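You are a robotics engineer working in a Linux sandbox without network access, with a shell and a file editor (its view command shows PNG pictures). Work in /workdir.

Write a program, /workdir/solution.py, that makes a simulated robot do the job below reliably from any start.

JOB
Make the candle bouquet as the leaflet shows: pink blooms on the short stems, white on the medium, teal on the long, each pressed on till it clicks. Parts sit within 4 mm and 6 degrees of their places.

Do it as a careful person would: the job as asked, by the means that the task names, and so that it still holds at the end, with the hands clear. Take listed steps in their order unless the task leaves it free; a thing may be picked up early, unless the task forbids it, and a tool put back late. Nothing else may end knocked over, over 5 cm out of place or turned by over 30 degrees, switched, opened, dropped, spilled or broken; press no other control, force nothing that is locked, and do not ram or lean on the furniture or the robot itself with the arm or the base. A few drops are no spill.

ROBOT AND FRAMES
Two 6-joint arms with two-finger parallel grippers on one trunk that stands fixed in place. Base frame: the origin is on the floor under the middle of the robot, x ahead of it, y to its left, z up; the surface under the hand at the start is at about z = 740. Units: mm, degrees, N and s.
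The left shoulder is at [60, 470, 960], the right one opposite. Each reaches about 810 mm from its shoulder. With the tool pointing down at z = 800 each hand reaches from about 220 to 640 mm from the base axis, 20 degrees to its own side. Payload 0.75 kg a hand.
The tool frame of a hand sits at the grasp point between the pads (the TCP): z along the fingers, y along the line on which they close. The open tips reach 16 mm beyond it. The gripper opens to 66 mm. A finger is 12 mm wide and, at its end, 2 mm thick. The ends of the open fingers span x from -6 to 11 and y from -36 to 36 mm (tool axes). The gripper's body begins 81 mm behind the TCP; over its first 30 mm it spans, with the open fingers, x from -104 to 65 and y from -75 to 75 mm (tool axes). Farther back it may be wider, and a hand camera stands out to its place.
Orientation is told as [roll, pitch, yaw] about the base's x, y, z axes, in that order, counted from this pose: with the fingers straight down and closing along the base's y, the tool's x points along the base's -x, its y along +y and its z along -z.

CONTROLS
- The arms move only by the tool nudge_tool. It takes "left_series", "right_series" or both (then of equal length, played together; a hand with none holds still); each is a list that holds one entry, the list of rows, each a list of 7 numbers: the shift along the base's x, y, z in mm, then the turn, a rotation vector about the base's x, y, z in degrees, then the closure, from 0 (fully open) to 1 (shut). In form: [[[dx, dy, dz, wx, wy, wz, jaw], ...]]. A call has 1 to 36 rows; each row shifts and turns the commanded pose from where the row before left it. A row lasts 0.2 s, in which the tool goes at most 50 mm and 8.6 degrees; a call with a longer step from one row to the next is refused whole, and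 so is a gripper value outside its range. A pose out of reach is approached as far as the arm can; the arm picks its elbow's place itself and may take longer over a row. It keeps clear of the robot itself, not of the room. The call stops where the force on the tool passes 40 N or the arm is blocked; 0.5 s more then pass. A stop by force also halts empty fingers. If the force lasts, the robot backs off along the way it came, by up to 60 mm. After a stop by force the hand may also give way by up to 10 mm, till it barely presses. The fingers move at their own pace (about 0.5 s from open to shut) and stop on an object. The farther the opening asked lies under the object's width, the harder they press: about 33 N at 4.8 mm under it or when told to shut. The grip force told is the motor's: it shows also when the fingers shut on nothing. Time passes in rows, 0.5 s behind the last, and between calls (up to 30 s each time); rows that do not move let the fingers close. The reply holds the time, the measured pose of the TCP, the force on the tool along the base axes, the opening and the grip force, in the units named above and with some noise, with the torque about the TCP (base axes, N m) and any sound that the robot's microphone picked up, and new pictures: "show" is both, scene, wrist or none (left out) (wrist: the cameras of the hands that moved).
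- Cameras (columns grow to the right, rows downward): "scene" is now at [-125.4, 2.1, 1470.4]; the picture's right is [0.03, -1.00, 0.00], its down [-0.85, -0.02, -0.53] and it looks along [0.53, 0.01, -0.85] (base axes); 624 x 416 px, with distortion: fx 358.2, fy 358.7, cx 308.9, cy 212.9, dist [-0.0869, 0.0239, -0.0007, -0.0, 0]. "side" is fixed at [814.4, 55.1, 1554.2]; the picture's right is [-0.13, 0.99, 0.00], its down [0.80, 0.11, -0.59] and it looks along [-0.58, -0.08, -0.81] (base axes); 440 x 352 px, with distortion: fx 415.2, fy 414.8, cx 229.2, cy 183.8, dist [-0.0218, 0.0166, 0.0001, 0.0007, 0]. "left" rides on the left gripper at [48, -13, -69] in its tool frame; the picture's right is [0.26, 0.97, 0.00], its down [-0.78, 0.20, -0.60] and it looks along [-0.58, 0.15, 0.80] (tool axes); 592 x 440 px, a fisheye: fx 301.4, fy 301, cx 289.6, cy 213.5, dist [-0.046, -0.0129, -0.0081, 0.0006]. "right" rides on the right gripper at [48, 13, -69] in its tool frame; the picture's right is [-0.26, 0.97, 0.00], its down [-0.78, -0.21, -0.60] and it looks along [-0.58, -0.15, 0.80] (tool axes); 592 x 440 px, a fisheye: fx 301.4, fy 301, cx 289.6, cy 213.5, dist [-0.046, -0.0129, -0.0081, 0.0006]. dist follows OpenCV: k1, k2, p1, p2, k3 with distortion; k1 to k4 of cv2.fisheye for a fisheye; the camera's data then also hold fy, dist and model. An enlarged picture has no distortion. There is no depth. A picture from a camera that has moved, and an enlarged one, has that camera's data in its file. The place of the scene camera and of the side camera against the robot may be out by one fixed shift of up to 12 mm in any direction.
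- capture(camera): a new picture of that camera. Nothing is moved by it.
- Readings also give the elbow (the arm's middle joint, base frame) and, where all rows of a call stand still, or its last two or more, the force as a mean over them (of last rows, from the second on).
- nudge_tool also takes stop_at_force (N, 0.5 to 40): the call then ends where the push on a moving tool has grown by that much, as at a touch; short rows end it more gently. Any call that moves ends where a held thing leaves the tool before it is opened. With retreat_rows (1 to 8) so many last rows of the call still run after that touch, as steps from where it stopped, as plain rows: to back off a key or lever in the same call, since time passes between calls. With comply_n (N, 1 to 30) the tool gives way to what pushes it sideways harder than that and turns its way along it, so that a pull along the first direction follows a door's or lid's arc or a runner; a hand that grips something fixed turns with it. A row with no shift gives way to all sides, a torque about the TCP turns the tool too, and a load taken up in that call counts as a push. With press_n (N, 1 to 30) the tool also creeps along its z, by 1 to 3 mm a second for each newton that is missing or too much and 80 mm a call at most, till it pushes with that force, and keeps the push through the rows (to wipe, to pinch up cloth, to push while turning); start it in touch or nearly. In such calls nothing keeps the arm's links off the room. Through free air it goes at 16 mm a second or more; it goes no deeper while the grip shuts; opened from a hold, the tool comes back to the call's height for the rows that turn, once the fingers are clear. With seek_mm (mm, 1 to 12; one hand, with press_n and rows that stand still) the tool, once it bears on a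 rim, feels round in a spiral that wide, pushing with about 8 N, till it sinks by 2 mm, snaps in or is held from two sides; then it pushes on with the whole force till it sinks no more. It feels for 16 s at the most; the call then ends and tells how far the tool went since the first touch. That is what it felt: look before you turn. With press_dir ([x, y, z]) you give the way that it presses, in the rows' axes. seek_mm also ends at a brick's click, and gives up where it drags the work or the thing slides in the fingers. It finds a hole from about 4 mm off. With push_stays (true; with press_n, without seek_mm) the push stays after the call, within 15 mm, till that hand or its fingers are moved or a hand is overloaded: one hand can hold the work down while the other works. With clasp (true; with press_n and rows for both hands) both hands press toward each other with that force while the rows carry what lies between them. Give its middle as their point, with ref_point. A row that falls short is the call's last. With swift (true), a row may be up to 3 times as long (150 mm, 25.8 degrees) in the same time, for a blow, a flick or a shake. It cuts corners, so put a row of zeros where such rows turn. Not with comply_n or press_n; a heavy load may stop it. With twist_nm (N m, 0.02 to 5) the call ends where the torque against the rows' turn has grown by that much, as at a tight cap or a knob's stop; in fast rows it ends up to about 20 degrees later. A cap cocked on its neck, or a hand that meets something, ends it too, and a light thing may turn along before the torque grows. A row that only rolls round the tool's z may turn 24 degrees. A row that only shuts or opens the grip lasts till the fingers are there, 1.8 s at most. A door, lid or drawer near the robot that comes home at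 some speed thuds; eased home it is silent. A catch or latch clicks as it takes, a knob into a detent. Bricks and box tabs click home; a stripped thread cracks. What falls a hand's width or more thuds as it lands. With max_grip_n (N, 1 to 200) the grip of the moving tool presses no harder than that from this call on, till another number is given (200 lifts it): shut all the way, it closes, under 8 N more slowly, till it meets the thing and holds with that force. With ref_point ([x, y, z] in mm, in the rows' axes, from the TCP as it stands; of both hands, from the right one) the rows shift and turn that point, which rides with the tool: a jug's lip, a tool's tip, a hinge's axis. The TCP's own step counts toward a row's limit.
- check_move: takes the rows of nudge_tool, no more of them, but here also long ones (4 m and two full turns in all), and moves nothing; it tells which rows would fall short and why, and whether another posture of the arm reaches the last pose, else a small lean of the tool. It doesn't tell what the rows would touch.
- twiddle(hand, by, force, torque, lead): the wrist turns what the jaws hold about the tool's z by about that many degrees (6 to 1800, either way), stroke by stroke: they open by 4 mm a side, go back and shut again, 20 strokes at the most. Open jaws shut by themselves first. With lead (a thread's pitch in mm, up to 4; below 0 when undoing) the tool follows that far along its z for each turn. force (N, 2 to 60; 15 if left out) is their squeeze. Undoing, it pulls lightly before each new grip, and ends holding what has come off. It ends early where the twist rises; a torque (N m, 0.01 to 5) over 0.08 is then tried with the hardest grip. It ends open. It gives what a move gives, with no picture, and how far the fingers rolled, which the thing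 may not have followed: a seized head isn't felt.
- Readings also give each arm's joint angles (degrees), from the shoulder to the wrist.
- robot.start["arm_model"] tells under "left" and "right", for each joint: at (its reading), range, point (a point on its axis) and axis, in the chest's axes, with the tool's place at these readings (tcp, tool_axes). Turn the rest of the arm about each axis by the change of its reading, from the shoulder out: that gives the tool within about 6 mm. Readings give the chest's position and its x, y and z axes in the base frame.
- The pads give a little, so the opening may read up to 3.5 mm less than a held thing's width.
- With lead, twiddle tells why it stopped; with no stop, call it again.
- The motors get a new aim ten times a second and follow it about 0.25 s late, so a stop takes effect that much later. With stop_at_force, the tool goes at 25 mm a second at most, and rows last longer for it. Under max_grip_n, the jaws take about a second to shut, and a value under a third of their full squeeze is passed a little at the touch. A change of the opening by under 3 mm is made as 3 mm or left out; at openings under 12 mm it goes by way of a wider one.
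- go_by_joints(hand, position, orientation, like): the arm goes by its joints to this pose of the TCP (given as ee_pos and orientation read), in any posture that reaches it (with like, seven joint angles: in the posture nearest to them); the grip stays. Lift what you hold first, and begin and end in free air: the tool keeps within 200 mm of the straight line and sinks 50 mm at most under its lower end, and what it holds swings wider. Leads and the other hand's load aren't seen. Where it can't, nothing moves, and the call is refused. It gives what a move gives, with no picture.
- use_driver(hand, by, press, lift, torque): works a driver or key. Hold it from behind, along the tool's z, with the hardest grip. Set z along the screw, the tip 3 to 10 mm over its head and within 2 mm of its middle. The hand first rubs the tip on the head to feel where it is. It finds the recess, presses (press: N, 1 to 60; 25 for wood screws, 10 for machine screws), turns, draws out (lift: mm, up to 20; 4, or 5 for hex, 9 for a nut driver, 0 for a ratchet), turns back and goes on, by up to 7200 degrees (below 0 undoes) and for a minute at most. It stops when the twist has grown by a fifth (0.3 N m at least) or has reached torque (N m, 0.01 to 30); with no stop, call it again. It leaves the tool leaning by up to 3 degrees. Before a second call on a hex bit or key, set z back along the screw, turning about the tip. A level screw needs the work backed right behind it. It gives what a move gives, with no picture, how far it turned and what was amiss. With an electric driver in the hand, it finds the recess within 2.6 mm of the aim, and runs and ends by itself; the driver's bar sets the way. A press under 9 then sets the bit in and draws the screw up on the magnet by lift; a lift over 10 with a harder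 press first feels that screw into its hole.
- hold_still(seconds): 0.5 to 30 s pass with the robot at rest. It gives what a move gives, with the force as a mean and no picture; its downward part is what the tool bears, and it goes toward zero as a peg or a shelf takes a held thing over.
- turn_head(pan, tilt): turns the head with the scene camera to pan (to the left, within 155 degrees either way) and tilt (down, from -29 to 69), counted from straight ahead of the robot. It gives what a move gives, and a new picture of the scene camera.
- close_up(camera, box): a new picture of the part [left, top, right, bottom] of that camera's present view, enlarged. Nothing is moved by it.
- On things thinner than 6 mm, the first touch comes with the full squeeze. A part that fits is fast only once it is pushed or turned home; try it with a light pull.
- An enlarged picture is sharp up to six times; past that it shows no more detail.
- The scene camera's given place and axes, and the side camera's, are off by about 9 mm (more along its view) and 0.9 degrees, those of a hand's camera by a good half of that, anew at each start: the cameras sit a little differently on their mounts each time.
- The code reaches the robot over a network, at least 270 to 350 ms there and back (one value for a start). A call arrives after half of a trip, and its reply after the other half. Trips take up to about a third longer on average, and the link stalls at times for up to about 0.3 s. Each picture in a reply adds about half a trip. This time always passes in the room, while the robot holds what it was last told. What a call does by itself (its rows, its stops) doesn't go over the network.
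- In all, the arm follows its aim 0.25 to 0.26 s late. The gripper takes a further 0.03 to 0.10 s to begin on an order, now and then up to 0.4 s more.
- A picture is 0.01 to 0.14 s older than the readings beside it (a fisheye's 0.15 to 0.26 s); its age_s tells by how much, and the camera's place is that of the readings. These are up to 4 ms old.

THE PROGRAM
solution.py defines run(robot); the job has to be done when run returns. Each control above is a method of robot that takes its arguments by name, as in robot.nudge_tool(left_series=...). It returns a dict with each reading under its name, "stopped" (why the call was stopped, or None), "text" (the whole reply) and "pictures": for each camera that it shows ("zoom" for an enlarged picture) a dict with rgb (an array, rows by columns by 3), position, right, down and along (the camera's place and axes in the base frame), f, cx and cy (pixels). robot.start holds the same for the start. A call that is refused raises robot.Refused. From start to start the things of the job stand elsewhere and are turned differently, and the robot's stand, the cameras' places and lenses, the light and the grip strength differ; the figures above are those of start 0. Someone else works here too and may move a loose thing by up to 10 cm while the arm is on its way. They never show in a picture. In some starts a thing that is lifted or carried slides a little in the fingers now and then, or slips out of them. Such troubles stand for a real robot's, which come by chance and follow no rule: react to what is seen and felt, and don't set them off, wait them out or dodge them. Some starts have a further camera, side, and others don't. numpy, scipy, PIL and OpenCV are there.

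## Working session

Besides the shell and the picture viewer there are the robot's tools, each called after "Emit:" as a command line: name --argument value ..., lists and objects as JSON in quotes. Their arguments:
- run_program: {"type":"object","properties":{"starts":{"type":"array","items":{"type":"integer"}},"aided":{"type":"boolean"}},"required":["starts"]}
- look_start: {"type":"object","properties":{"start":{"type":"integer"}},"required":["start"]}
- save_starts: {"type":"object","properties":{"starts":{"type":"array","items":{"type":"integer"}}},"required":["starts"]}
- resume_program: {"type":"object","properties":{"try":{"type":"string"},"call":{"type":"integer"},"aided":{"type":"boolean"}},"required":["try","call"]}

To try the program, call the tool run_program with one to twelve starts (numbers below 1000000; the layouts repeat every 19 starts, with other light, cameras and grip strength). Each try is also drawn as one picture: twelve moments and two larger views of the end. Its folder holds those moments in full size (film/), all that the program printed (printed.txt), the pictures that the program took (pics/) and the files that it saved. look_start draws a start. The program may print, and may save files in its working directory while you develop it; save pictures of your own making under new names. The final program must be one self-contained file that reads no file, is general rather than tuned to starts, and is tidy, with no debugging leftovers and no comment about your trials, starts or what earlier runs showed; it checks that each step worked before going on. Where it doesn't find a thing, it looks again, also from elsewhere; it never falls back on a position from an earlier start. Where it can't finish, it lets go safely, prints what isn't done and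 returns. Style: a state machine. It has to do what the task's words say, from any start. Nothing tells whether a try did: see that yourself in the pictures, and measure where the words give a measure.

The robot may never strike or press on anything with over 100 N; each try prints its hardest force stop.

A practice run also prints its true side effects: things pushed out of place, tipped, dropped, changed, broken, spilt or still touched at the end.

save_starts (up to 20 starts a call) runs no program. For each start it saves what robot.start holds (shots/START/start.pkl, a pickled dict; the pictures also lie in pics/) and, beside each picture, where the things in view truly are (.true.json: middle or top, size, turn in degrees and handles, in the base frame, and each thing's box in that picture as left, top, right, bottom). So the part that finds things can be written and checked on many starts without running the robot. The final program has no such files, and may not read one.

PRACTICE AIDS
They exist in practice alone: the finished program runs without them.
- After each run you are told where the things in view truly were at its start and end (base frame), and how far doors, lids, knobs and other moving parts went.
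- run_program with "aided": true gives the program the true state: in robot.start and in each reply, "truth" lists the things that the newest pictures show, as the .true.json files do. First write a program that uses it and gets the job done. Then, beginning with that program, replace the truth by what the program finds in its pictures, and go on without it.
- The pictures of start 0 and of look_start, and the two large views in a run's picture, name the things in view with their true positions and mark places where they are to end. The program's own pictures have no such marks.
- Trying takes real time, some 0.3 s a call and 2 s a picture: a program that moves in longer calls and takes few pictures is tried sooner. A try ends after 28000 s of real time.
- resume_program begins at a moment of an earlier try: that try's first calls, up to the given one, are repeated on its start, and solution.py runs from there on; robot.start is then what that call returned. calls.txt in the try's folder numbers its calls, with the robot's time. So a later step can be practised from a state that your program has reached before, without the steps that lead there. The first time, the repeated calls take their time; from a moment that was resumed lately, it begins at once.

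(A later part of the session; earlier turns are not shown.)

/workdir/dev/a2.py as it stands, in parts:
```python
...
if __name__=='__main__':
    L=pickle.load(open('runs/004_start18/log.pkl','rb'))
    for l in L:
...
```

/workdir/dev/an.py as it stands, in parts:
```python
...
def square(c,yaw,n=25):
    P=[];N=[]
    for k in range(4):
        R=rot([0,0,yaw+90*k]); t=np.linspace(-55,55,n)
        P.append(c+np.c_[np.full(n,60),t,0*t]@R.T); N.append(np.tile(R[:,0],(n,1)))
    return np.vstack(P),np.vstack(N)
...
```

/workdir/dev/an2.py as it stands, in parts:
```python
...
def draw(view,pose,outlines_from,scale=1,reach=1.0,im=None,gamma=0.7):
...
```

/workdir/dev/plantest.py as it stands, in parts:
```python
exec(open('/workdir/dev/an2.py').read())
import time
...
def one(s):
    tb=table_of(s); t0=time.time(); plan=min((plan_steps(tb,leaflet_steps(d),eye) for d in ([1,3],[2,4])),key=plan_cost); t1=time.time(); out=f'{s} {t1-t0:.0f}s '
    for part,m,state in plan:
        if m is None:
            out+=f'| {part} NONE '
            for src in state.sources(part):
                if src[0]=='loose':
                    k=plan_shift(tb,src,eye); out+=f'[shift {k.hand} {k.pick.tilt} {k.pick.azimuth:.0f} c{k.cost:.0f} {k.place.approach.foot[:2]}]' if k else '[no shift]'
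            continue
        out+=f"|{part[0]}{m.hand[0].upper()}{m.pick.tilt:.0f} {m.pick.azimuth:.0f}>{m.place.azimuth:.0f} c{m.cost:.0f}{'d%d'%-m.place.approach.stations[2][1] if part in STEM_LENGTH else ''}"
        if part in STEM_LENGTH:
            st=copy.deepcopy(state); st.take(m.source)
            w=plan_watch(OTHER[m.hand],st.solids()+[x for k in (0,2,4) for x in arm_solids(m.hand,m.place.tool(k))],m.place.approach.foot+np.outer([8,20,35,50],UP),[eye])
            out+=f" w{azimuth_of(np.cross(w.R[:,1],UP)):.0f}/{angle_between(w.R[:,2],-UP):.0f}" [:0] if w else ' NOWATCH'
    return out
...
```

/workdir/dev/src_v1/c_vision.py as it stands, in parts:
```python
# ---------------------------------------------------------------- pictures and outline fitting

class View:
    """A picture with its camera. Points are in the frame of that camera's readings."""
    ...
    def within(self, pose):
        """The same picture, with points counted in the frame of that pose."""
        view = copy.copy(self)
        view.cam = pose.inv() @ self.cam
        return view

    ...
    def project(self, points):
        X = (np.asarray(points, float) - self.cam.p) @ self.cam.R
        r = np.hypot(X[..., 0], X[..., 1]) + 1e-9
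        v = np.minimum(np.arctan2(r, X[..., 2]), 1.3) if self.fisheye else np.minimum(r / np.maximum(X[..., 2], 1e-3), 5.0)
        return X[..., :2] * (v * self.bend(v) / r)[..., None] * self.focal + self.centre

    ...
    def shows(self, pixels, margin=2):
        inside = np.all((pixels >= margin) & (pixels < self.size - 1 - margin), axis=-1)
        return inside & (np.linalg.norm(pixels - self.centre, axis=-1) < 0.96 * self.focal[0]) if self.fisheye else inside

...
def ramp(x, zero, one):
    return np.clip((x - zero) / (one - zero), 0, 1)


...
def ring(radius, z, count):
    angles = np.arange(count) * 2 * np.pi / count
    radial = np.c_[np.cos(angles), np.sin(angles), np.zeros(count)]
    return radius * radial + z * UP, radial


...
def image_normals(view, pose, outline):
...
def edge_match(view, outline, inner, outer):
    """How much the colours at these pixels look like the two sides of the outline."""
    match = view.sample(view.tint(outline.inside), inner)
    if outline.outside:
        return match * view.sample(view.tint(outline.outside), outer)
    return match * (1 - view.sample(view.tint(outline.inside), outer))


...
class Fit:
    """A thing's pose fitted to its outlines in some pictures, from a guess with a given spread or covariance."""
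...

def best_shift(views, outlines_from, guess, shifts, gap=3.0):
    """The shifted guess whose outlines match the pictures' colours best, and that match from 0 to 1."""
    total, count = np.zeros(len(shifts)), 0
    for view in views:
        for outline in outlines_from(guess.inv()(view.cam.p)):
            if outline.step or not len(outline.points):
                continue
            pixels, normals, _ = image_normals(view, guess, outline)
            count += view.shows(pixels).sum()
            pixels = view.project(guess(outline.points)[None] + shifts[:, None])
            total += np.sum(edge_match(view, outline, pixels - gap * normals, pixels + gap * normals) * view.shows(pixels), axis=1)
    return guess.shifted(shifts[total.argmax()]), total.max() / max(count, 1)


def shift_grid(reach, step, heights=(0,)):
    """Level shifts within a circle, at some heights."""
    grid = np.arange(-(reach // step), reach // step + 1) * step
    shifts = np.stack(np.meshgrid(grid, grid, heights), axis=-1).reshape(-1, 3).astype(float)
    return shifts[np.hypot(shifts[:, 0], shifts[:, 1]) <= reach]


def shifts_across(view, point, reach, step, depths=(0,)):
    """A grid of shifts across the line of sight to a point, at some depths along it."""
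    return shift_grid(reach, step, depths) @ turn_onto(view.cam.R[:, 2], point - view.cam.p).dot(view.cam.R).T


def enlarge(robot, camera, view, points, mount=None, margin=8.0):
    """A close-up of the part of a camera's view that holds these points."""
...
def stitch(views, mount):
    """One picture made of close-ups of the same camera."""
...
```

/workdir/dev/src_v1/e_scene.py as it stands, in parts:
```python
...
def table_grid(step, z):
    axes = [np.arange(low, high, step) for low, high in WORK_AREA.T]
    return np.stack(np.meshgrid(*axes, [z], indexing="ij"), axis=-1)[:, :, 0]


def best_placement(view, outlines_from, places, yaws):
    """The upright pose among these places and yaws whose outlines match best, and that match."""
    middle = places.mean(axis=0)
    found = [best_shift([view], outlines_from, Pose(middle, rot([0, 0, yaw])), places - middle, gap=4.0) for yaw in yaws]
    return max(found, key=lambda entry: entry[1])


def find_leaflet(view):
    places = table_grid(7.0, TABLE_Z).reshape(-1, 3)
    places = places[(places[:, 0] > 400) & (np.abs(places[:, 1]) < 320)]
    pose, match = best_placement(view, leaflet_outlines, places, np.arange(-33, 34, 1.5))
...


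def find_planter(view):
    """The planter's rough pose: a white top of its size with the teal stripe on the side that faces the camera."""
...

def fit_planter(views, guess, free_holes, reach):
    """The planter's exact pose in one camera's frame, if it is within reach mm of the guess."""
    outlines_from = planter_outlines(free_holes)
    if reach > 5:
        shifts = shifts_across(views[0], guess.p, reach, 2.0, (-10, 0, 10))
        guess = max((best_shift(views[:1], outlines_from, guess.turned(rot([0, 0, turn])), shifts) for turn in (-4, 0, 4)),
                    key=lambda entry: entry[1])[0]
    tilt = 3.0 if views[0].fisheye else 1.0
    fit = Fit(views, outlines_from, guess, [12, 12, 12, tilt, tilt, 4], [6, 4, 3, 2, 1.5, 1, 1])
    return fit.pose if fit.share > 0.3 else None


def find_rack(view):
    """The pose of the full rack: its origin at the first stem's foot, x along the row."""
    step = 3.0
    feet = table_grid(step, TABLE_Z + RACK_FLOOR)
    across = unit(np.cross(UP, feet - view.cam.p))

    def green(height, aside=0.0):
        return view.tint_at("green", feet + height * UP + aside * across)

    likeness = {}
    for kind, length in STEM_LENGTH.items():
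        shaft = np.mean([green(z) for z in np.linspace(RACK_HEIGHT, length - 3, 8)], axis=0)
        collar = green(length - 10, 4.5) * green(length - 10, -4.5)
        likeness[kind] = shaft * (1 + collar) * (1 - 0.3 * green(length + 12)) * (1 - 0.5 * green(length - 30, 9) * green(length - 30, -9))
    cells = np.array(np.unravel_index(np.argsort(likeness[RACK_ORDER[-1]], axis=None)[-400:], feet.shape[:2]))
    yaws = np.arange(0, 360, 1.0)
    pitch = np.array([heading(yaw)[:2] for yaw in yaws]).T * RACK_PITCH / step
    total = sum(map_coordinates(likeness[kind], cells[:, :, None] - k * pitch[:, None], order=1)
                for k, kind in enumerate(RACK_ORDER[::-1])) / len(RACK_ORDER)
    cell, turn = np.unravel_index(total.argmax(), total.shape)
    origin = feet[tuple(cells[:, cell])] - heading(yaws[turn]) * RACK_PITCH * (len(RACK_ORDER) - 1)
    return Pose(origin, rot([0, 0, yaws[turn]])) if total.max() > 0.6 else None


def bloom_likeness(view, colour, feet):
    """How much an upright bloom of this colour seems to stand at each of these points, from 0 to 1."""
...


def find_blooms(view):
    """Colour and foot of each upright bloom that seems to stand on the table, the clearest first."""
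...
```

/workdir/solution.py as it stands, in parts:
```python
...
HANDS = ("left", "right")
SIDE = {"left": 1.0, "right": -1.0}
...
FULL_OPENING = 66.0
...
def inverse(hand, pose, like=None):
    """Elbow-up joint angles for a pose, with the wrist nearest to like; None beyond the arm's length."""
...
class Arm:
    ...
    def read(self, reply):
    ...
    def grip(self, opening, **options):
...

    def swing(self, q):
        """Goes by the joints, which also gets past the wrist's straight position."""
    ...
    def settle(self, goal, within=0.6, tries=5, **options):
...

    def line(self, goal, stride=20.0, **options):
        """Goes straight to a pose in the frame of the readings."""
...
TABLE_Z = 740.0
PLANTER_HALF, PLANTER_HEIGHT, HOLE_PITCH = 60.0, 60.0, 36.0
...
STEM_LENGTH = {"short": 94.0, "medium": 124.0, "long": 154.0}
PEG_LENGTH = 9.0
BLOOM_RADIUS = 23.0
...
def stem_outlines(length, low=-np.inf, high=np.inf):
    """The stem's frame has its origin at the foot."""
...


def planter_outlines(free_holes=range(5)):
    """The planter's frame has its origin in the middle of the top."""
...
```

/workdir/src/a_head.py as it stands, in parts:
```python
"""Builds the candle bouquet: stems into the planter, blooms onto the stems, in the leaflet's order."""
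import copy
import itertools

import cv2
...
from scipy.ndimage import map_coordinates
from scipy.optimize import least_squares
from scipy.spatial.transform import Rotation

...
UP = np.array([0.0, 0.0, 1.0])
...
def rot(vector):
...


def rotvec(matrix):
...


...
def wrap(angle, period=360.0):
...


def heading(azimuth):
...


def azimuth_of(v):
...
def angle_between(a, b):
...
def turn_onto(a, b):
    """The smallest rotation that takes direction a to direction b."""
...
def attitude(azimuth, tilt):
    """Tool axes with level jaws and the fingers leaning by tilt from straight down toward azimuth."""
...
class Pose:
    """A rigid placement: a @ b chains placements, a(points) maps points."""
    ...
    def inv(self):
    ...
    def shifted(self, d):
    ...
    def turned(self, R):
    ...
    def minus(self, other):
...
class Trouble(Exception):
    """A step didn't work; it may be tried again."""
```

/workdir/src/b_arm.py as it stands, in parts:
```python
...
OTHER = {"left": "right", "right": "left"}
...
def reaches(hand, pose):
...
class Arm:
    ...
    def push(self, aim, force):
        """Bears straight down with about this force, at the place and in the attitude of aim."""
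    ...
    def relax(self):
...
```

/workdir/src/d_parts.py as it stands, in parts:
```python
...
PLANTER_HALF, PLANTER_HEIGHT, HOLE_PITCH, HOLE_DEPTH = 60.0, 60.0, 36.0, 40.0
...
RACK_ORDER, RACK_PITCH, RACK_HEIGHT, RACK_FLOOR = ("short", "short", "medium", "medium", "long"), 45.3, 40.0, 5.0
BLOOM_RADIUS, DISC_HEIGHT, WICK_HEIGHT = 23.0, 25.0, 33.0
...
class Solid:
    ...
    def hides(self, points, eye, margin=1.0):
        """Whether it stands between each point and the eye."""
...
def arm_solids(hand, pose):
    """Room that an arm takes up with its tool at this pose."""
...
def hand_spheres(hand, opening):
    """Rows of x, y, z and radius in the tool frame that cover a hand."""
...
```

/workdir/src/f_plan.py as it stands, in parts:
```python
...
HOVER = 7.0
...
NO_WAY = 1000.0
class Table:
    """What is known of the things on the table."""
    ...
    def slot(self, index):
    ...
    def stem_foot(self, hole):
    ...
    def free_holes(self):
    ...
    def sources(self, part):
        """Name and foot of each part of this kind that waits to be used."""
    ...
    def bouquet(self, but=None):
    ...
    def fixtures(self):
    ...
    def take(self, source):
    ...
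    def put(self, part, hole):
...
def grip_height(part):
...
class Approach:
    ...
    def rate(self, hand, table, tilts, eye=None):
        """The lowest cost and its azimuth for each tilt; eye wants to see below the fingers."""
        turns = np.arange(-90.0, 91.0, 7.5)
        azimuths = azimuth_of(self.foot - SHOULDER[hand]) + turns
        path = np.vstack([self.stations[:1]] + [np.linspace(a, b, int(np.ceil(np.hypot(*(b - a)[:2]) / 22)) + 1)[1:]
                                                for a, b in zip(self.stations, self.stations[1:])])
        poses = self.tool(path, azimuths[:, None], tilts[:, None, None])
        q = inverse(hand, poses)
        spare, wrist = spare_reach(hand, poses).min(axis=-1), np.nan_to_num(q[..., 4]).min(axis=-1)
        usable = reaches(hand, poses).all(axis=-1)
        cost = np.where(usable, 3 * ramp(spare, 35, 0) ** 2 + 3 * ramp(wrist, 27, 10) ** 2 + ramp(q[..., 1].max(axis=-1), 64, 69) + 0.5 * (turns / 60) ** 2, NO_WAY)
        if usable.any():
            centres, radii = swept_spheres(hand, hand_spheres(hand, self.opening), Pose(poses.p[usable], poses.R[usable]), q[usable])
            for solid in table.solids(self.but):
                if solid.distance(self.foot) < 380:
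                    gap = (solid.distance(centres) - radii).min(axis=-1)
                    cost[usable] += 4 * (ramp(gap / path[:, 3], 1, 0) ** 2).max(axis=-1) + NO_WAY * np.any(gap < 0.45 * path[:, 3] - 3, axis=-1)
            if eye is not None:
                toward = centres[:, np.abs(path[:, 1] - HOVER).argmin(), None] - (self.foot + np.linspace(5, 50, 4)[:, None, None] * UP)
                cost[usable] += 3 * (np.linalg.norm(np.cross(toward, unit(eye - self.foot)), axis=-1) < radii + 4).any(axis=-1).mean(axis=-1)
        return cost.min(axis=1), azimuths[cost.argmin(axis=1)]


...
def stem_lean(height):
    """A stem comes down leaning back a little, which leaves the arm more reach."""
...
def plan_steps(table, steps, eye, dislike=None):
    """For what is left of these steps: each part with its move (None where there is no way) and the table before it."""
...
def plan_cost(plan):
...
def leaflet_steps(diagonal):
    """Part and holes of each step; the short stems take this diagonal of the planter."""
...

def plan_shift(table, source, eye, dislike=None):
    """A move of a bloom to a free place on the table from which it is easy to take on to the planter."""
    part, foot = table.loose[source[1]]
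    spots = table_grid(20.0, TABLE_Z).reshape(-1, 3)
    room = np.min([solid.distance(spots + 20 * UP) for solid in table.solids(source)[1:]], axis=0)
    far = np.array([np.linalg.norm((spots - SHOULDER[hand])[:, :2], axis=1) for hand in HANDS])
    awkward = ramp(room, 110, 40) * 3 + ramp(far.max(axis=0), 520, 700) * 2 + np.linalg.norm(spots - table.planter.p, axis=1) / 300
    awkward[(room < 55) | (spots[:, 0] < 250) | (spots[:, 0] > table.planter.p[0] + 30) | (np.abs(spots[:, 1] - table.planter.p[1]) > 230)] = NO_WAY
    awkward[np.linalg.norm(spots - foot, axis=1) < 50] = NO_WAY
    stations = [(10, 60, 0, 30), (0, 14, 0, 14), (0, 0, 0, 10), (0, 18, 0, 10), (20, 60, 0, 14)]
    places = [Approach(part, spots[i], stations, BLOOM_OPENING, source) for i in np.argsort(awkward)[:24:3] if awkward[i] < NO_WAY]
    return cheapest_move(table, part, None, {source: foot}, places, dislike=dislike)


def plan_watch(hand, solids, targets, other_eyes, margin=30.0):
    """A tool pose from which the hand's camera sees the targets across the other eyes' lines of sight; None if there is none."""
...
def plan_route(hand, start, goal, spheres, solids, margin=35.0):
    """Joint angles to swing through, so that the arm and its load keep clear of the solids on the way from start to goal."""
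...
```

```bash
cd /workdir && python3 - <<'E'
p='/workdir/src/f_plan.py'; s=open(p).read()
s=s.replace("turns = np.arange(-90.0, 91.0, 7.5)","turns = np.r_[-90.0:-41.0:7.5, -40.0:41.0:5.0, 45.0:91.0:7.5]")
old=s[s.index("                    cost[usable] += 4 * (ramp(gap"):s.index("            if eye is not None:\n")]
s=s.replace(old,'''                    lack = np.maximum(0.45 * path[:, 3] - 3 - gap, 0).max(axis=-1)
                    cost[usable] += 4 * (ramp(gap / path[:, 3], 1, 0) ** 2).max(axis=-1) + 3 * lack + NO_WAY * (lack > 7)
''')
open(p,'w').write(s)

p='/workdir/src/c_vision.py'; s=open(p).read()
old=s[s.index("def best_shift("):s.index("def shift_grid")]
s=s.replace(old,'''def shift_matches(views, outlines_from, guess, shifts, gap):
    """How well the outlines match the pictures' colours, from 0 to 1, for each shift of the guess; gap is the tolerance in mm."""
    total, count = np.zeros(len(shifts)), 0
    for view in views:
        for outline in outlines_from(guess.inv()(view.cam.p)):
            if outline.step or not len(outline.points):
                continue
            pixels, normals, scale = image_normals(view, guess, outline)
            count += view.shows(pixels).sum()
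            pixels, aside = view.project(guess(outline.points)[None] + shifts[:, None]), normals * np.maximum(gap * scale, 2.0)[:, None]
            total += np.sum(edge_match(view, outline, pixels - aside, pixels + aside) * view.shows(pixels), axis=1)
    return total / max(count, 1)


def best_shift(views, outlines_from, guesses, shifts, gap=2.0):
    """The best matching pose among the shifted guesses, and its match."""
    matches = np.array([shift_matches(views, outlines_from, guess, shifts, gap) for guess in guesses])
    guess, shift = np.unravel_index(matches.argmax(), matches.shape)
    return guesses[guess].shifted(shifts[shift]), matches.max()


''')
open(p,'w').write(s)

p='/workdir/src/e_scene.py'; s=open(p).read()
s=s.replace('''    found = [best_shift([view], outlines_from, Pose(middle, rot([0, 0, yaw])), places - middle, gap=4.0) for yaw in yaws]
    return max(found, key=lambda entry: entry[1])
''','''    return best_shift([view], outlines_from, [Pose(middle, rot([0, 0, yaw])) for yaw in yaws], places - middle, gap=4.0)
''')
old=s[s.index("def fit_planter("):s.index("def find_rack")]
s=s.replace(old,'''def fit_planter(view, guess, free_holes, reach, tilt):
    """The planter's exact pose in one camera's frame, if it lies within reach mm and about tilt degrees of the guess."""
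    outlines_from = planter_outlines(free_holes)
    if reach:
        guesses = [guess.turned(rot([0, 0, turn])) for turn in (-4, 0, 4)]
        guess, _ = best_shift([view], outlines_from, guesses, shifts_across(view, guess.p, reach, 2.5, (-14, 0, 14)), gap=3.0)
    fit = Fit([view], outlines_from, guess, [12, 12, 12, tilt, tilt, 4], [6, 4, 3, 2, 1.5, 1, 1] if reach else [3, 2, 1.2, 1])
    note("planter", fit.pose.minus(guess), fit.count, fit.share)  # DBG
    sketch("planter", [view], fit.pose, outlines_from)  # DBG
    return fit.pose if fit.share > 0.3 else None


''')
open(p,'w').write(s)
E
cat > src/g_eyes.py <<'E'

# ---------------------------------------------------------------- the head and the hands with their cameras

HEAD_TILT = 54.0
FINE_REACHES = [3.0, 2.0, 1.2, 0.8, 0.6]


class Head:
    """The scene camera. Once corrected, its frame is the one in which the table is described."""

    def __init__(self, robot):
        self.robot, self.mount, self.view = robot, Pose(), None

    @property
    def eye(self):
        return self.view.cam.p

    def face(self, pan=0.0, tilt=HEAD_TILT):
        self.view = View(self.robot.turn_head(pan=pan, tilt=tilt)["pictures"]["scene"], self.mount)

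    def correct(self, seen, true):
        """Moves the camera's assumed place so that a thing seen at one pose lies at the other."""
        cam = true @ seen.inv() @ self.view.cam
        self.mount, self.view.cam = self.mount @ self.view.cam.inv() @ cam, cam

    def zoom(self, points):
        return enlarge(self.robot, "scene", self.view, points, self.mount)

    def panorama(self):
        area = table_grid(20.0, TABLE_Z)
        return stitch([self.zoom(half.reshape(-1, 3)) for half in np.array_split(area, 2, axis=1)], self.mount)


class Hand(Arm):
    """An arm with its camera. Its readings lean some degrees off the truth; tool is the pose with that lean trimmed away."""

    def __init__(self, robot, name):
        super().__init__(robot, name)
        self.mount, self.trim = Pose(), np.eye(3)
        self.lens = View(robot.start["pictures"][name]).within(self.pose)
        self.finger_views, self.calibrated = [self.lens], False
        self.part = self.held = None

    @property
    def tool(self):
        return Pose(self.pose.p, self.pose.R @ self.trim)

    @property
    def load(self):
        return self.tool @ self.held

    def reading_for(self, tool):
        return Pose(tool.p, tool.R @ self.trim.T)

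    def go(self, tool, within=3.0, stride=16.0):
        self.settle(self.reading_for(tool), within, stride)

    def retrim(self, turn):
        self.trim = self.pose.R.T @ turn @ self.tool.R

    def level_by(self, upright):
        """Trims the lean so that a thing seen at this pose stands upright, and gives the thing's pose after that."""
        seen = self.tool.inv() @ upright
        self.retrim(turn_onto(upright.R[:, 2], UP))
        return self.tool @ seen

    def bringing(self, tool, foot, axis=UP):
        """The pose, in about the attitude of tool, that brings the held part's foot to this point and its axis this way."""
        R = turn_onto(tool.R @ self.held.R[:, 2], axis) @ tool.R
        return Pose(foot - R @ self.held.p, R)

    def spheres(self):
        """Spheres in the tool frame that cover the hand and what it holds."""
        spheres = hand_spheres(self.name, self.width)
        if self.part in STEM_LENGTH:
            heights = np.linspace(3, STEM_LENGTH[self.part] - 8, 12)
            return np.vstack([spheres, np.c_[self.held(np.outer(heights, UP)), np.full(12, 6.0)]])
        return np.vstack([spheres, np.c_[self.held(ring(9, 14, 6)[0]), np.full(6, 15.0)]]) if self.part else spheres

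    def look(self):
        return View(self.robot.capture(camera=self.name)["pictures"][self.name], self.mount).within(self.pose @ self.tool.inv())

    def zoom(self, points):
        return enlarge(self.robot, self.name, self.lens, self.tool.inv()(points), self.mount).within(self.pose @ self.tool.inv())

    def calibrate(self):
        """Finds how the camera sits on its mount from the open fingers, seen here and at the places before."""
        self.finger_views.append(View(self.robot.capture(camera=self.name)["pictures"][self.name]).within(self.pose))
        first = self.finger_views[0]
        shifts = shifts_across(first, np.zeros(3), 12, 1.5, np.arange(-15, 16, 5))
        start, _ = best_shift(self.finger_views, finger_outlines, [Pose()], shifts, gap=1.0)
        fit = Fit(self.finger_views, finger_outlines, start, [6, 6, 6, 0.6, 0.6, 0.6], [3, 2, 1.2, 0.8, 0.8])
        note("mount", self.name, fit.pose.minus(Pose()), fit.count, fit.share)  # DBG
        if fit.count >= 50:
            self.mount, self.lens, self.calibrated = first.cam.inv() @ fit.pose.inv() @ first.cam, first.within(fit.pose), True


def around(point, radius, low, high):
    """Points that span an upright cylinder."""
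    return point + np.vstack([ring(radius, low, 12)[0], ring(radius, high, 12)[0]])


def fit_stem(views, kind, guess, spread, low, high=np.inf, reaches=FINE_REACHES):
    """A stem's fit by its part between two heights; spread is in mm at the middle of that part and in degrees."""
    outlines_from, middle = stem_outlines(STEM_LENGTH[kind], low, high), (low + min(high, STEM_LENGTH[kind])) / 2
    lever = np.eye(6)
    lever[:3, 3:] = np.cross(np.eye(3), -middle * np.radians(guess.R[:, 2])).T
    fit = Fit(views, outlines_from, guess, lever @ np.diag(np.square(spread)) @ lever.T, reaches)
    note("stem", fit.pose.minus(guess), fit.count, fit.share, np.sqrt(np.diag(fit.covariance)))  # DBG
    sketch("stem", views, fit.pose, outlines_from)  # DBG
    return fit


def spot_racked_stem(hand, table, slot):
    """The rough pose of a stem in the rack, told from its neighbours by matching the whole row."""
    view, shifts = hand.look(), shift_grid(36, 2.0, np.arange(-15, 16, 5))
    matches = 0
    for index, kind in table.racked.items():
        top = stem_outlines(STEM_LENGTH[kind], STEM_LENGTH[kind] - 40, spacing=3.0)
        if abs(index - slot) <= 2:
            matches += shift_matches([view], top, Pose(table.slot(index)), shifts, 2.5) * (1.0 if index == slot else 0.3)
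    guess, kind = Pose(table.slot(slot) + shifts[np.argmax(matches)]), table.racked[slot]
    note("rack shift", shifts[np.argmax(matches)], np.max(matches))  # DBG
    fit = fit_stem([view], kind, guess, [6, 6, 6, 3, 3, 1], max(RACK_HEIGHT, STEM_LENGTH[kind] - 80), reaches=[4, 3, 2, 1.5, 1])
    return fit.pose if fit.share > 0.45 else None


def see_stem(hand, kind, guess, low):
    """The exact pose of a stem's upper end, which lies within a few mm of the guess."""
    length = STEM_LENGTH[kind]
    view = hand.zoom(guess(around(np.zeros(3), 12, low, length + 5)))
    top = stem_outlines(length, max(low, length - 35), spacing=2.0)
    guess, _ = best_shift([view], top, [guess], shifts_across(view, guess([0, 0, length - 12]), 7, 1.0), gap=1.5)
    fit = fit_stem([view], kind, guess, [4, 4, 4, 2, 2, 1], low)
    return fit.pose if fit.share > 0.45 else None


def fit_bloom(view, outlines_from, guess, spread):
    lever = np.eye(6)
    lever[:3, 3:] = np.cross(np.eye(3), -DISC_HEIGHT * np.radians(guess.R[:, 2])).T
    fit = Fit([view], outlines_from, guess, lever @ np.diag(np.square(spread)) @ lever.T, [2.5, 1.5, 1.0, 0.6, 0.4, 0.4])
    note("bloom", fit.pose.minus(guess), fit.count, fit.share, np.sqrt(np.diag(fit.covariance)))  # DBG
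    sketch("bloom", [view], fit.pose, outlines_from)  # DBG
    return fit


def see_bloom(hand, colour, foot, reach):
    """The exact pose of an upright bloom that stands within reach mm of this point."""
    view = hand.zoom(around(foot, reach + BLOOM_RADIUS, 10, WICK_HEIGHT))
    feet = foot + shifts_across(view, foot + DISC_HEIGHT * UP, reach, 1.0)
    likeness = bloom_likeness(view, colour, feet)
    if likeness.max() < 0.3:
        return None
    guess = Pose(feet[likeness.argmax()])
    shifts = shifts_across(view, guess.p + DISC_HEIGHT * UP, 4, 0.5, np.linspace(-0.6, 0.6, 7) * reach)
    guess, _ = best_shift([view], disc_outlines, [guess], shifts, gap=0.8)
    fit = fit_bloom(view, disc_outlines, guess, [6, 6, 6, 1, 1, 1])
    return fit.pose if fit.share > 0.4 else None


def see_held(hand):
    """Measures how the part lies between the fingers, where it may have slid or swung."""
    load, pitches = hand.load, (0, -5, 5, -10, 10, -16, 16)
    guesses = [hand.tool @ Pose(R=rot([0, pitch, 0])) @ hand.held for pitch in pitches]
    slides = np.array([(x, 0, z) for x in np.arange(-12, 13) for z in np.arange(-12, 13)]) @ hand.tool.R.T
    if hand.part in STEM_LENGTH:
        length = STEM_LENGTH[hand.part]
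        view = hand.zoom(load(around(np.zeros(3), 15, length - 85, length + 8)))
        guess, _ = best_shift([view], stem_outlines(length, length - 85, spacing=3.0), guesses, slides, gap=1.0)
        fit = fit_stem([view], hand.part, guess, [3, 3, 3, 2, 2, 1], length - 85)
    else:
        view = hand.zoom(load(around(np.zeros(3), 24, -6, WICK_HEIGHT)))
        guess, _ = best_shift([view], bloom_outlines, guesses, slides, gap=0.8)
        fit = fit_bloom(view, bloom_outlines, guess, [3, 3, 3, 3, 3, 1])
    if fit.share > 0.35:
        note("held change", (hand.tool.inv() @ fit.pose).minus(hand.held))  # DBG
        hand.held = hand.tool.inv() @ fit.pose
    return fit.share > 0.35

E
cat > src/h_job.py <<'E'

# ---------------------------------------------------------------- the job

PARK = {hand: inverse(hand, Pose([300, 400 * SIDE[hand], 1050], attitude(-20 * SIDE[hand], 0))) for hand in HANDS}
GRIP_WIDTHS = {"stem": (2.5, 9.0), "bloom": (35.0, 49.0)}
PRESS_FORCES = np.arange(4.0, 45.0, 3.0)
HARDEST_PRESS = 34.0
MOST_TROUBLES = 14


class State(enum.Enum):
    PREPARE = enum.auto()
    SURVEY = enum.auto()
    PLAN = enum.auto()
    FETCH = enum.auto()
    PLANT = enum.auto()
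    CROWN = enum.auto()
    SET_DOWN = enum.auto()
    RECOVER = enum.auto()
    GIVE_UP = enum.auto()
    DONE = enum.auto()


class Job:
    """The state machine: each state is the method of its name and returns the next state."""

    def __init__(self, robot):
        self.robot, self.head, self.table = robot, Head(robot), Table()
        self.hands = {name: Hand(robot, name) for name in HANDS}
        self.steps = self.move = self.origin = None
        self.prepared, self.troubles, self.dislike = False, 0, {}

    def run(self):
        state = State.PREPARE
        while state is not State.DONE:
            try:
                note("==", state.name)  # DBG
                state = getattr(self, state.name.lower())()
            except Trouble as trouble:
                print("Trouble:", trouble)
                self.troubles += 1
                state = State.RECOVER if self.troubles < MOST_TROUBLES else State.GIVE_UP

    # ---- getting about

    def travel(self, hand, q):
        other = self.hands[OTHER[hand.name]]
        solids = self.table.solids() + arm_solids(other.name, other.pose)
        for stop in plan_route(hand.name, hand.q, q, hand.spheres(), solids):
            hand.swing(stop)

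    def travel_to(self, hand, tool):
        goal = hand.reading_for(tool)
        self.travel(hand, inverse(hand.name, goal if reaches(hand.name, goal) else tool))

    def park(self):
        for hand in sorted(self.hands.values(), key=lambda hand: hand.part is not None):
            if np.abs(hand.q - PARK[hand.name]).max() > 4:
                self.travel(hand, PARK[hand.name])

    def check_hold(self, hand):
        least, most = GRIP_WIDTHS["stem" if hand.part in STEM_LENGTH else "bloom"]
        if not least < hand.width < most:
            raise Trouble(f"the {hand.name} hand doesn't hold the {hand.part} part")

    # ---- states

    def prepare(self):
        """Sets the cameras right: the head's by the planter's level top, the hands' by their fingers, and all to one another."""
        self.park()
        self.head.face()
        seen = self.find_planter_again()
        self.head.correct(seen, standing(seen))
        self.table.planter = standing(seen)
        self.look_over_table()
        offsets = []
        for hand in self.hands.values():
            hand.grip(FULL_OPENING)
            pose = plan_watch(hand.name, self.table.solids(), self.table.planter.p[None], [], margin=55.0)
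            if pose is None:
                raise Trouble(f"the {hand.name} hand finds no place to look at the planter from")
            self.travel_to(hand, pose)
            hand.calibrate()
            seen = fit_planter(hand.zoom(around(self.table.planter.p, 120, -60, 10)), self.table.planter, self.table.free_holes(), 60, 3.0)
            if seen is None or not hand.calibrated:
                raise Trouble(f"the {hand.name} hand's camera doesn't show its fingers and the planter clearly")
            offsets.append((hand.level_by(seen).p - self.table.planter.p) * [1, 1, 0])
            note("offset", hand.name, seen.p - self.table.planter.p, offsets[-1], rotvec(hand.trim))  # DBG
            self.park()
        shift = np.mean(offsets, axis=0)
        self.head.correct(Pose(), Pose(shift))
        self.table.planter, self.table.rack, self.table.loose = self.table.planter.shifted(shift), None, {}
        self.prepared = True
        return State.SURVEY

    def find_planter_again(self):
        """The planter as the head sees it: where it was before, else wherever it stands now."""
        table = self.table
        for search in (False, True):
            guess = find_planter(self.head.panorama()) if search else table.planter
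            seen = guess and fit_planter(self.head.zoom(around(guess.p, 100, -60, 10)), guess, table.free_holes(), 14, 1.0)
            if seen:
                turn = azimuth_of(seen.R[:, 0]) - azimuth_of((table.planter or seen).R[:, 0])
                return seen @ Pose(R=rot([0, 0, wrap(turn, 90) - turn]))
        raise Trouble("the planter isn't seen")

    def look_over_table(self):
        table, view = self.table, self.head.panorama()
        table.leaflet = find_leaflet(view) or table.leaflet
        table.rack = table.rack or find_rack(view)
        if table.rack is None:
            raise Trouble("the rack of stems isn't seen")
        covers = table.fixtures()[1:] + table.bouquet()

        def hidden(foot, margin):
            return any(solid.hides(foot + DISC_HEIGHT * UP, self.head.eye, margin) for solid in covers)

        blooms = [(colour, foot) for colour, foot in find_blooms(view) if not hidden(foot, 0)]
        blooms += [(colour, foot) for colour, foot in table.loose.values()
                   if hidden(foot, 14) and all(np.linalg.norm(foot - other) > BLOOM_RADIUS for _, other in blooms)]
        table.loose = dict(enumerate(blooms))
        survey_truth(self)  # DBG

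    def survey(self):
        self.park()
        self.table.planter = standing(self.find_planter_again())
        self.look_over_table()
        return State.PLAN

    def plan(self):
        table, eye = self.table, self.head.eye
        if not table.planted:
            self.steps = min((leaflet_steps(diagonal) for diagonal in ([1, 3], [2, 4])), key=lambda steps: plan_cost(plan_steps(table, steps, eye)))
        plan = plan_steps(table, self.steps, eye, self.dislike)
        if not plan:
            print("The bouquet is finished.")
            return State.DONE
        self.move = self.needed_shift(plan) or plan[0][1]
        if self.move is None:
            raise Trouble(f"no way is found to bring a {plan[0][0]} part to its place")
        note("move", self.move.part, self.move.hand, self.move.source, self.move.hole, self.move.pick.tilt, self.move.pick.azimuth, self.move.place.azimuth, self.move.cost)  # DBG
        return State.FETCH

    def needed_shift(self, plan):
        """A move that gets a bloom out now from where it would be hard to reach when its turn comes."""
        for part, move, table in plan:
            cost = move.cost if move else NO_WAY
            if part not in STEM_LENGTH and cost > 7:
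                for source in [move.source] if move else table.sources(part):
                    shift = plan_shift(self.table, source, self.dislike)
                    if shift and shift.cost + 2 < cost:
                        return shift
        return None

    def fetch(self):
        move, hand = self.move, self.hands[self.move.hand]
        part, visit, stem = move.part, move.pick, move.part in STEM_LENGTH
        hand.grip(visit.approach.opening)
        self.travel_to(hand, visit.tool(0))
        seen = spot_racked_stem(hand, self.table, move.source[1]) if stem else see_bloom(hand, part, visit.approach.foot, 36)
        for station in (1, 2, 2, 2):
            if seen is None:
                raise Trouble(f"the {part} part isn't where it was seen")
            seen = hand.level_by(seen) if stem else seen
            note("station", station, "seen", seen.p, "planned", visit.approach.foot, "miss", visit.tool(station, seen.p).minus(hand.tool), "trim", rotvec(hand.trim))  # DBG
            if np.linalg.norm(visit.tool(station, seen.p).p - hand.tool.p) < 2.0:
                break
            hand.go(visit.tool(station, seen.p), within=2.5 if station == 1 else 1.2, stride=16.0 if station == 1 else 6.0)
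            seen = see_stem(hand, part, seen, max(RACK_HEIGHT, STEM_LENGTH[part] - 85)) if stem else see_bloom(hand, part, seen.p, 8)
        if seen is None:
            raise Trouble(f"the {part} part isn't between the fingers")
        hand.grip(0.0)
        held = hand.tool.inv() @ seen
        hand.part, hand.held = part, held.shifted([0, -held([0, 0, grip_height(part)])[1], 0])
        note("width", hand.width)  # DBG
        self.check_hold(hand)
        self.origin = hand.pose @ hand.held
        self.table.take(move.source)
        hand.line(hand.pose.shifted(visit.approach.stations[3, 1] * UP), 10.0)
        self.check_hold(hand)
        return State.PLANT if stem else State.SET_DOWN if move.hole is None else State.CROWN

    def plant(self):
        move, table, hand = self.move, self.table, self.hands[self.move.hand]
        visit, hole = move.place, move.place.approach.foot
        entry, depth = visit.approach.stations[0, 1], -visit.approach.stations[2, 1]

        def at(height, drift):
            lean = stem_lean(height)
            tool = Pose(R=attitude(visit.azimuth, visit.tilt + lean))
            return hand.bringing(tool, hole + height * UP - drift, rot(-lean * heading(visit.azimuth + 90)) @ UP)

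        self.travel_to(hand, at(entry, 0))
        self.check_hold(hand)
        see_held(hand)
        lookout = Lookout(self, hand)
        for height in [h for h in (70.0, 28.0) if h < entry - 25] + [HOVER] * 5:
            lookout.measure()
            miss = hand.load.p + lookout.drift - hole - height * UP
            note("miss", height, miss, angle_between(hand.load.R[:, 2], UP))  # DBG
            if np.linalg.norm(miss[:2]) < 1.1 and abs(miss[2]) < 3 and angle_between(hand.load.R[:, 2], UP) < 1.5:
                break
            hand.go(at(height, lookout.drift), within=2.5 if height > HOVER else 0.7, stride=10.0)
        if np.linalg.norm(miss[:2]) > 2.5:
            raise Trouble("the stem doesn't come to rest over its hole")
        for height in (-9.0, -depth):
            hand.line(hand.reading_for(at(height, lookout.drift)), 3.0)
            miss = hand.load.p + lookout.drift - hole - height * UP
            note("sink", height, miss, hand.force)  # DBG
            if miss[2] > 5.5:
                raise Trouble("the stem doesn't go into its hole")
        self.check_hold(hand)
        if not lookout.sees_entered():
            raise Trouble("the stem isn't seen to be in its hole")
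        self.let_go(hand, visit)
        table.put(move.part, move.hole)
        height = lookout.standing_height()
        if height is None or height > 3:
            raise Trouble("the stem doesn't stand on the bottom of its hole")
        return State.SURVEY

    def let_go(self, hand, visit):
        """Opens the fingers and leaves along the visit's last stations."""
        shift = hand.tool.p - visit.tool(2).p
        hand.grip(visit.approach.opening)
        hand.part = None
        for station in (3, 4):
            hand.line(Pose(hand.reading_for(visit.tool(station)).p + shift, hand.pose.R), 8.0 if station == 3 else 14.0)

    def crown(self):
        move, table, hand = self.move, self.table, self.hands[self.move.hand]
        visit, kind = move.place, table.planted[move.hole]
        seat_height = STEM_LENGTH[kind] - PEG_LENGTH
        stem = None
        for back in visit.tilt - 30 + np.array([0, 18, -18]):
            self.travel_to(hand, visit.tool(0, visit.approach.foot - back * heading(visit.azimuth)))
            self.check_hold(hand)
            stem = spot_planted_stem(hand, kind, Pose(table.stem_foot(move.hole)))
            if stem:
                break
        if not see_held(hand):
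            raise Trouble("the bloom isn't seen well between the fingers")
        for gap in (PEG_LENGTH + 26,) + (PEG_LENGTH + 14,) * 4:
            if stem is None:
                raise Trouble("the stem's top isn't seen")
            stem = hand.level_by(stem)
            goal = hand.bringing(visit.tool(1), stem([0, 0, seat_height]) + gap * UP)
            miss = goal.minus(hand.tool)
            note("miss", gap, miss, "trim", rotvec(hand.trim))  # DBG
            if np.linalg.norm(miss[:2]) < 1.2 and abs(miss[2]) < 3 and np.linalg.norm(miss[3:]) < 2:
                break
            hand.go(goal, within=1.0, stride=10.0)
            stem = see_stem(hand, kind, stem, seat_height - 45)
        if stem is None:
            raise Trouble("the stem's top isn't seen")
        aim = hand.reading_for(hand.bringing(visit.tool(1), stem([0, 0, seat_height])))
        hand_truth(self, hand, "above")  # DBG
        hand.line(aim.shifted(2 * UP), 3.0)
        self.press(hand, aim)
        self.let_go(hand, visit)
        table.put(move.part, move.hole)
        return State.SURVEY

    def press(self, hand, aim):
        """Presses the held bloom home, harder and harder, till it clicks."""
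        hand.sounds = ""
        for force in PRESS_FORCES:
            hand.push(aim, force)
            note("press", force, hand.pose.minus(aim), hand.force, hand.sounds)  # DBG
            blocked = force > 8 and hand.pose.p[2] - aim.p[2] > 6
            if hand.sounds or blocked or np.linalg.norm(hand.force) > HARDEST_PRESS:
                break
        hand.relax()
        if not hand.sounds:
            raise Trouble("the bloom doesn't click home")

    def set_down(self):
        hand, visit = self.hands[self.move.hand], self.move.place
        self.travel_to(hand, visit.tool(0))
        self.check_hold(hand)
        hand.go(hand.bringing(visit.tool(1), visit.approach.foot * [1, 1, 0] + (self.origin.p[2] + 16) * UP))
        self.lower_onto_table(hand)
        self.let_go(hand, visit)
        return State.SURVEY

    def lower_onto_table(self, hand):
        """Goes down in small steps till the hand no longer follows."""
        lag = 0.0
        for _ in range(16):
            before = hand.pose
            hand.line(before.shifted(-2.5 * UP))
            lag = 0.6 * lag + max(hand.pose.p[2] - before.p[2] + 2.5, 0)
            note("lower", hand.pose.p, lag, hand.force)  # DBG
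            if lag > 3.6:
                break

    def recover(self):
        return State.GIVE_UP

    def give_up(self):
        print("Not done.")
        return State.DONE


class Lookout:
    """Watches a held stem over the planter with the other hand's camera and the head's, each judged against the planter."""

    def __init__(self, job, holder):
        self.job, self.holder, self.watcher = job, holder, job.hands[OTHER[holder.name]]
        self.table, self.hole, self.kind = job.table, job.move.place.approach.foot, holder.part
        self.drift, self.spread, self.planters = np.zeros(3), None, {}
        self.take_post([job.head.eye])

    def take_post(self, other_eyes):
        visit = self.job.move.place
        solids = self.table.solids() + [solid for station in (0, 2, 4) for solid in arm_solids(self.holder.name, visit.tool(station))]
        post = plan_watch(self.watcher.name, solids, self.hole + np.outer([8, 20, 35, 50], UP), other_eyes)
        if post is None:
            raise Trouble(f"the {self.watcher.name} hand finds no place to watch from")
        self.watcher.grip(FULL_OPENING)
        self.job.travel_to(self.watcher, post)
        self.planters.pop(self.watcher, None)

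    def views(self, low, high):
        """Pictures of the planter and of the room between two heights over the hole, all in the table's frame."""
        planter, views = self.table.planter, []
        points = np.vstack([around(planter.p, 85, -45, 0), around(self.hole, 25, low, high)])
        for camera, reach, tilt in ((self.job.head, 8, 0.3), (self.watcher, 45, 3.0)):
            known = self.planters.get(camera)
            view = camera.zoom(points if known is None else (known @ planter.inv())(points))
            seen = fit_planter(view, known or planter, self.table.free_holes(), 0 if known else reach, 0.3 if known else tilt)
            if seen is None:
                raise Trouble("the planter isn't where it was seen")
            self.planters[camera] = seen
            views.append(view.within(seen @ planter.inv()))
        return views

    def measure(self):
        """Updates drift, which leads from the holder's idea of the stem's place to the table's frame."""
        guess = self.holder.load.shifted(self.drift)
        height = guess.p[2] - self.hole[2]
        views = self.views(height - 10, height + 75)
        first = self.spread is None
        shifts = shift_grid(34, 2.0, np.arange(-20, 21, 4)) if first else shift_grid(6, 1.0, (-4, -2, 0, 2, 4))
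        guess, match = best_shift(views, stem_outlines(STEM_LENGTH[self.kind], high=45, spacing=3.0), [guess], shifts, gap=2.5)
        fit = fit_stem(views, self.kind, guess, [6, 6, 6, 4, 4, 1] if first else [3, 3, 3, 1.5, 1.5, 1], 0, 75, [4, 3, 2, 1.5, 1, 1])
        if fit.share < 0.3:
            raise Trouble("the held stem isn't seen over the planter")
        self.spread = np.sqrt(np.linalg.eigvalsh(fit.covariance[:2, :2]).max())
        self.holder.retrim(turn_onto(self.holder.load.R[:, 2], fit.pose.R[:, 2]))
        self.drift = fit.pose.p - self.holder.load.p
        note("drift", self.drift, "match", match, "spread", self.spread, "trim", rotvec(self.holder.trim))  # DBG
        stem_truth(self.job, self.kind, fit.pose)  # DBG

    def sees_entered(self):
        """Whether the held stem's shaft runs down into the hole."""
        guess = self.holder.load.shifted(self.drift)
        sunk = self.hole[2] - guess.p[2]
        fit = fit_stem(self.views(0, 60), self.kind, guess, [2, 2, 0.5, 2, 2, 1], sunk + 2, sunk + 45)
        return fit.share > 0.3 and np.linalg.norm(fit.pose([0, 0, sunk])[:2] - self.hole[:2]) < 2.2

    def standing_height(self):
        """How far the stem that was let go stands above the bottom of its hole; None if it isn't there."""
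        length, guess = STEM_LENGTH[self.kind], Pose(self.hole - HOLE_DEPTH * UP)
        views = self.views(0, length)
        found, _ = best_shift(views, stem_outlines(length, length - 30), [guess], shift_grid(4, 1.0, np.arange(-2, 32)), gap=1.5)
        fit = fit_stem(views, self.kind, found, [2, 2, 2, 1.5, 1.5, 1], HOLE_DEPTH + 2)
        return fit.pose.p[2] - guess.p[2] if fit.share > 0.3 else None


def standing(planter):
    """The planter's pose put level on the table."""
    return Pose([*planter.p[:2], TABLE_Z + PLANTER_HEIGHT], rot([0, 0, azimuth_of(planter.R[:, 0])]))


def run(robot):
    Job(robot).run()
E
python3 - <<'E'
p='/workdir/src/g_eyes.py'; s=open(p).read()
s=s.replace('''def fit_bloom(''','''def spot_planted_stem(hand, kind, guess):
    """The pose of a planted stem whose top lies somewhere below the hand."""
    length = STEM_LENGTH[kind]
    view = hand.zoom(guess(around(np.zeros(3), 35, length - 55, length + 10)))
    top = stem_outlines(length, length - 35, spacing=2.0)
    guess, match = best_shift([view], top, [guess], shift_grid(28, 1.5, np.arange(-16, 17, 4)), gap=1.5)
    note("top match", match)  # DBG
    fit = fit_stem([view], kind, guess, [6, 6, 6, 3, 3, 1], length - 52)
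    return fit.pose if fit.share > 0.5 else None


def fit_bloom(''')
open(p,'w').write(s)
p='/workdir/src/a_head.py'; s=open(p).read()
s=s.replace("import copy\n","import copy\nimport enum\n").replace("from scipy.optimize import least_squares\n","")
open(p,'w').write(s)
p='/workdir/src/f_plan.py'; s=open(p).read()
s=s.replace("def plan_shift(table, source, eye, dislike=None):","def plan_shift(table, source, dislike=None):")
open(p,'w').write(s)
p='/workdir/dev/plantest.py'; s=open(p).read()
s=s.replace("plan_shift(tb,src,eye)","plan_shift(tb,src)")
open(p,'w').write(s)
E
cat > dev/dbg.py <<'E'


import pickle, os, time, traceback
np.set_printoptions(precision=2, suppress=True, linewidth=220)
SKETCH_DIR = None
class Tap:
    """records replies (without pixels) and remembers the truth"""
    calls, truth, start, t = 0, [], None, 0
    def __init__(self, robot):
        self.robot, self.log, self.start, self.Refused = robot, [], robot.start, robot.Refused
        self.keep('start', {}, robot.start)
    def keep(self, name, kw, r):
        if 'truth' in r and r['truth']: Tap.truth = r['truth']
        Tap.t = r.get('time_s', 0)
        self.log.append((name, kw, dict(r, pictures={c: {k: v for k, v in p.items() if k != 'rgb'} for c, p in r.get('pictures', {}).items()})))
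        if r.get('stopped') or r.get('heard'): note('   reply', name, r.get('stopped'), r.get('heard'))
    def __getattr__(self, name):
        def call(**kw):
            Tap.calls += 1
            try: r = getattr(self.robot, name)(**kw)
            except self.Refused as e:
                self.log.append((name, kw, str(e))); raise
            self.keep(name, kw, r); return r
        return call
def note(*a):
    print(f'[{Tap.calls} {Tap.t:.0f}s]', *[round(float(x), 2) if isinstance(x, (float, np.floating)) else x for x in a])
def sketch(tag, views, pose, outlines_from):
    if SKETCH_DIR:
        for i, v in enumerate(views): cv2.imwrite(f'{SKETCH_DIR}/{Tap.calls:03d}_{tag}{i}.png', draw(v, pose, outlines_from))
def things(word): return [t for t in Tap.truth if t['name'].startswith(word)]
def nearest(word, p):
    return min(things(word), key=lambda t: np.linalg.norm(np.array(t['centre']) - p), default=None)
def survey_truth(job):
    tb = job.table
    note('survey planter', tb.planter.p[:2], round(azimuth_of(tb.planter.R[:, 0]), 1), 'rack', tb.rack.p[:2], round(azimuth_of(tb.rack.R[:, 0])), 'leaflet', tb.leaflet and (tb.leaflet.p[:2], round(azimuth_of(tb.leaflet.R[:, 0]))),
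         [(c[0], *f[:2].astype(int).tolist()) for c, f in tb.loose.values()])
    if Tap.truth:
        Tap.world = job.robot.capture(camera='scene')
        out = []
        for w, p in [('planter', tb.planter.p)] + [(k, tb.slot(i) + 60 * UP) for i, k in tb.racked.items()][-1:] + list(tb.loose.values()):
            t = nearest(w, p); out.append((w[:2], t and np.round(p[:2] - t['centre'][:2]).astype(int).tolist()))
        note('   errors', out)
def stem_truth(job, kind, pose):
    c = pose([0, 0, STEM_LENGTH[kind] / 2]); t, b = nearest(kind, c), nearest('planter', c)
    if t and b: note('   stem error', (c - job.table.planter.p) - (np.array(t['centre']) - b['centre'] - 30 * UP), 'tilt', angle_between(pose.R[:, 2], UP), t['tilt'])
def hand_truth(job, hand, tag):
    if Tap.truth:
        t = nearest(hand.part, hand.load.p); s = nearest(job.table.planted[job.move.hole], hand.load.p)
        if t and s: note('   truth', tag, np.array(t['centre']) - s['centre'], 'tilts', t['tilt'], s['tilt'], 'world err', hand.load([0, 0, 13]) - t['centre'])
_run = run
def run(robot):
    tap = Tap(robot); t0 = time.process_time()
    try: _run(tap)
    except Exception: traceback.print_exc(); print(traceback.format_exc())
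    finally:
        print('cpu', round(time.process_time() - t0), 'calls', Tap.calls, 'time', Tap.t)
        if not SKETCH_DIR: pickle.dump(tap.log, open('log.pkl', 'wb'))
E
cat > dev/build.sh <<'E'
#!/bin/bash
cd /workdir
if [ "$1" = final ]; then cat src/*.py | grep -v '# DBG$' > solution.py; else cat src/*.py dev/dbg.py $1 > solution.py; fi
python3 -c "compile(open('solution.py').read(),'s','exec')"
E
chmod +x dev/build.sh; dev/build.sh
cat > dev/replay.py <<'E'
"""replay.py RUNDIR [own]: reruns the program on recorded replies, drawing the fits into /tmp/sk"""
import sys, os, shutil
exec(open('/workdir/dev/an2.py').read())
d = sys.argv[1]
if len(sys.argv) > 2 and sys.argv[2] == 'own': exec(compile(open(d + '/solution.py').read(), 'solution', 'exec'))
else: exec(compile(open('/workdir/dev/dbg.py').read(), 'dbg', 'exec'))
SKETCH_DIR = '/tmp/sk'; shutil.rmtree(SKETCH_DIR, ignore_errors=True); os.makedirs(SKETCH_DIR)
class End(BaseException): pass
class Fake:
    class Refused(Exception): pass
    def __init__(self):
        self.log = pickle.load(open(d + '/log.pkl', 'rb')); self.i = 0; self.start = self.reply('start')
    def reply(self, name):
        if self.i >= len(self.log) or self.log[self.i][0] != name: raise End(f'{self.i} {name}')
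        r = self.log[self.i][2]
        if isinstance(r, str): self.i += 1; raise self.Refused(r)
        for c, p in r['pictures'].items(): p['rgb'] = cv2.imread(f'{d}/pics/{self.i:03d}_{c}.png')[:, :, ::-1].copy()
        self.i += 1; return r
    def __getattr__(self, name): return lambda **kw: self.reply(name)
try: run(Fake())
except End as e: print('diverged at', e)
E
```

```text
(no output)
```

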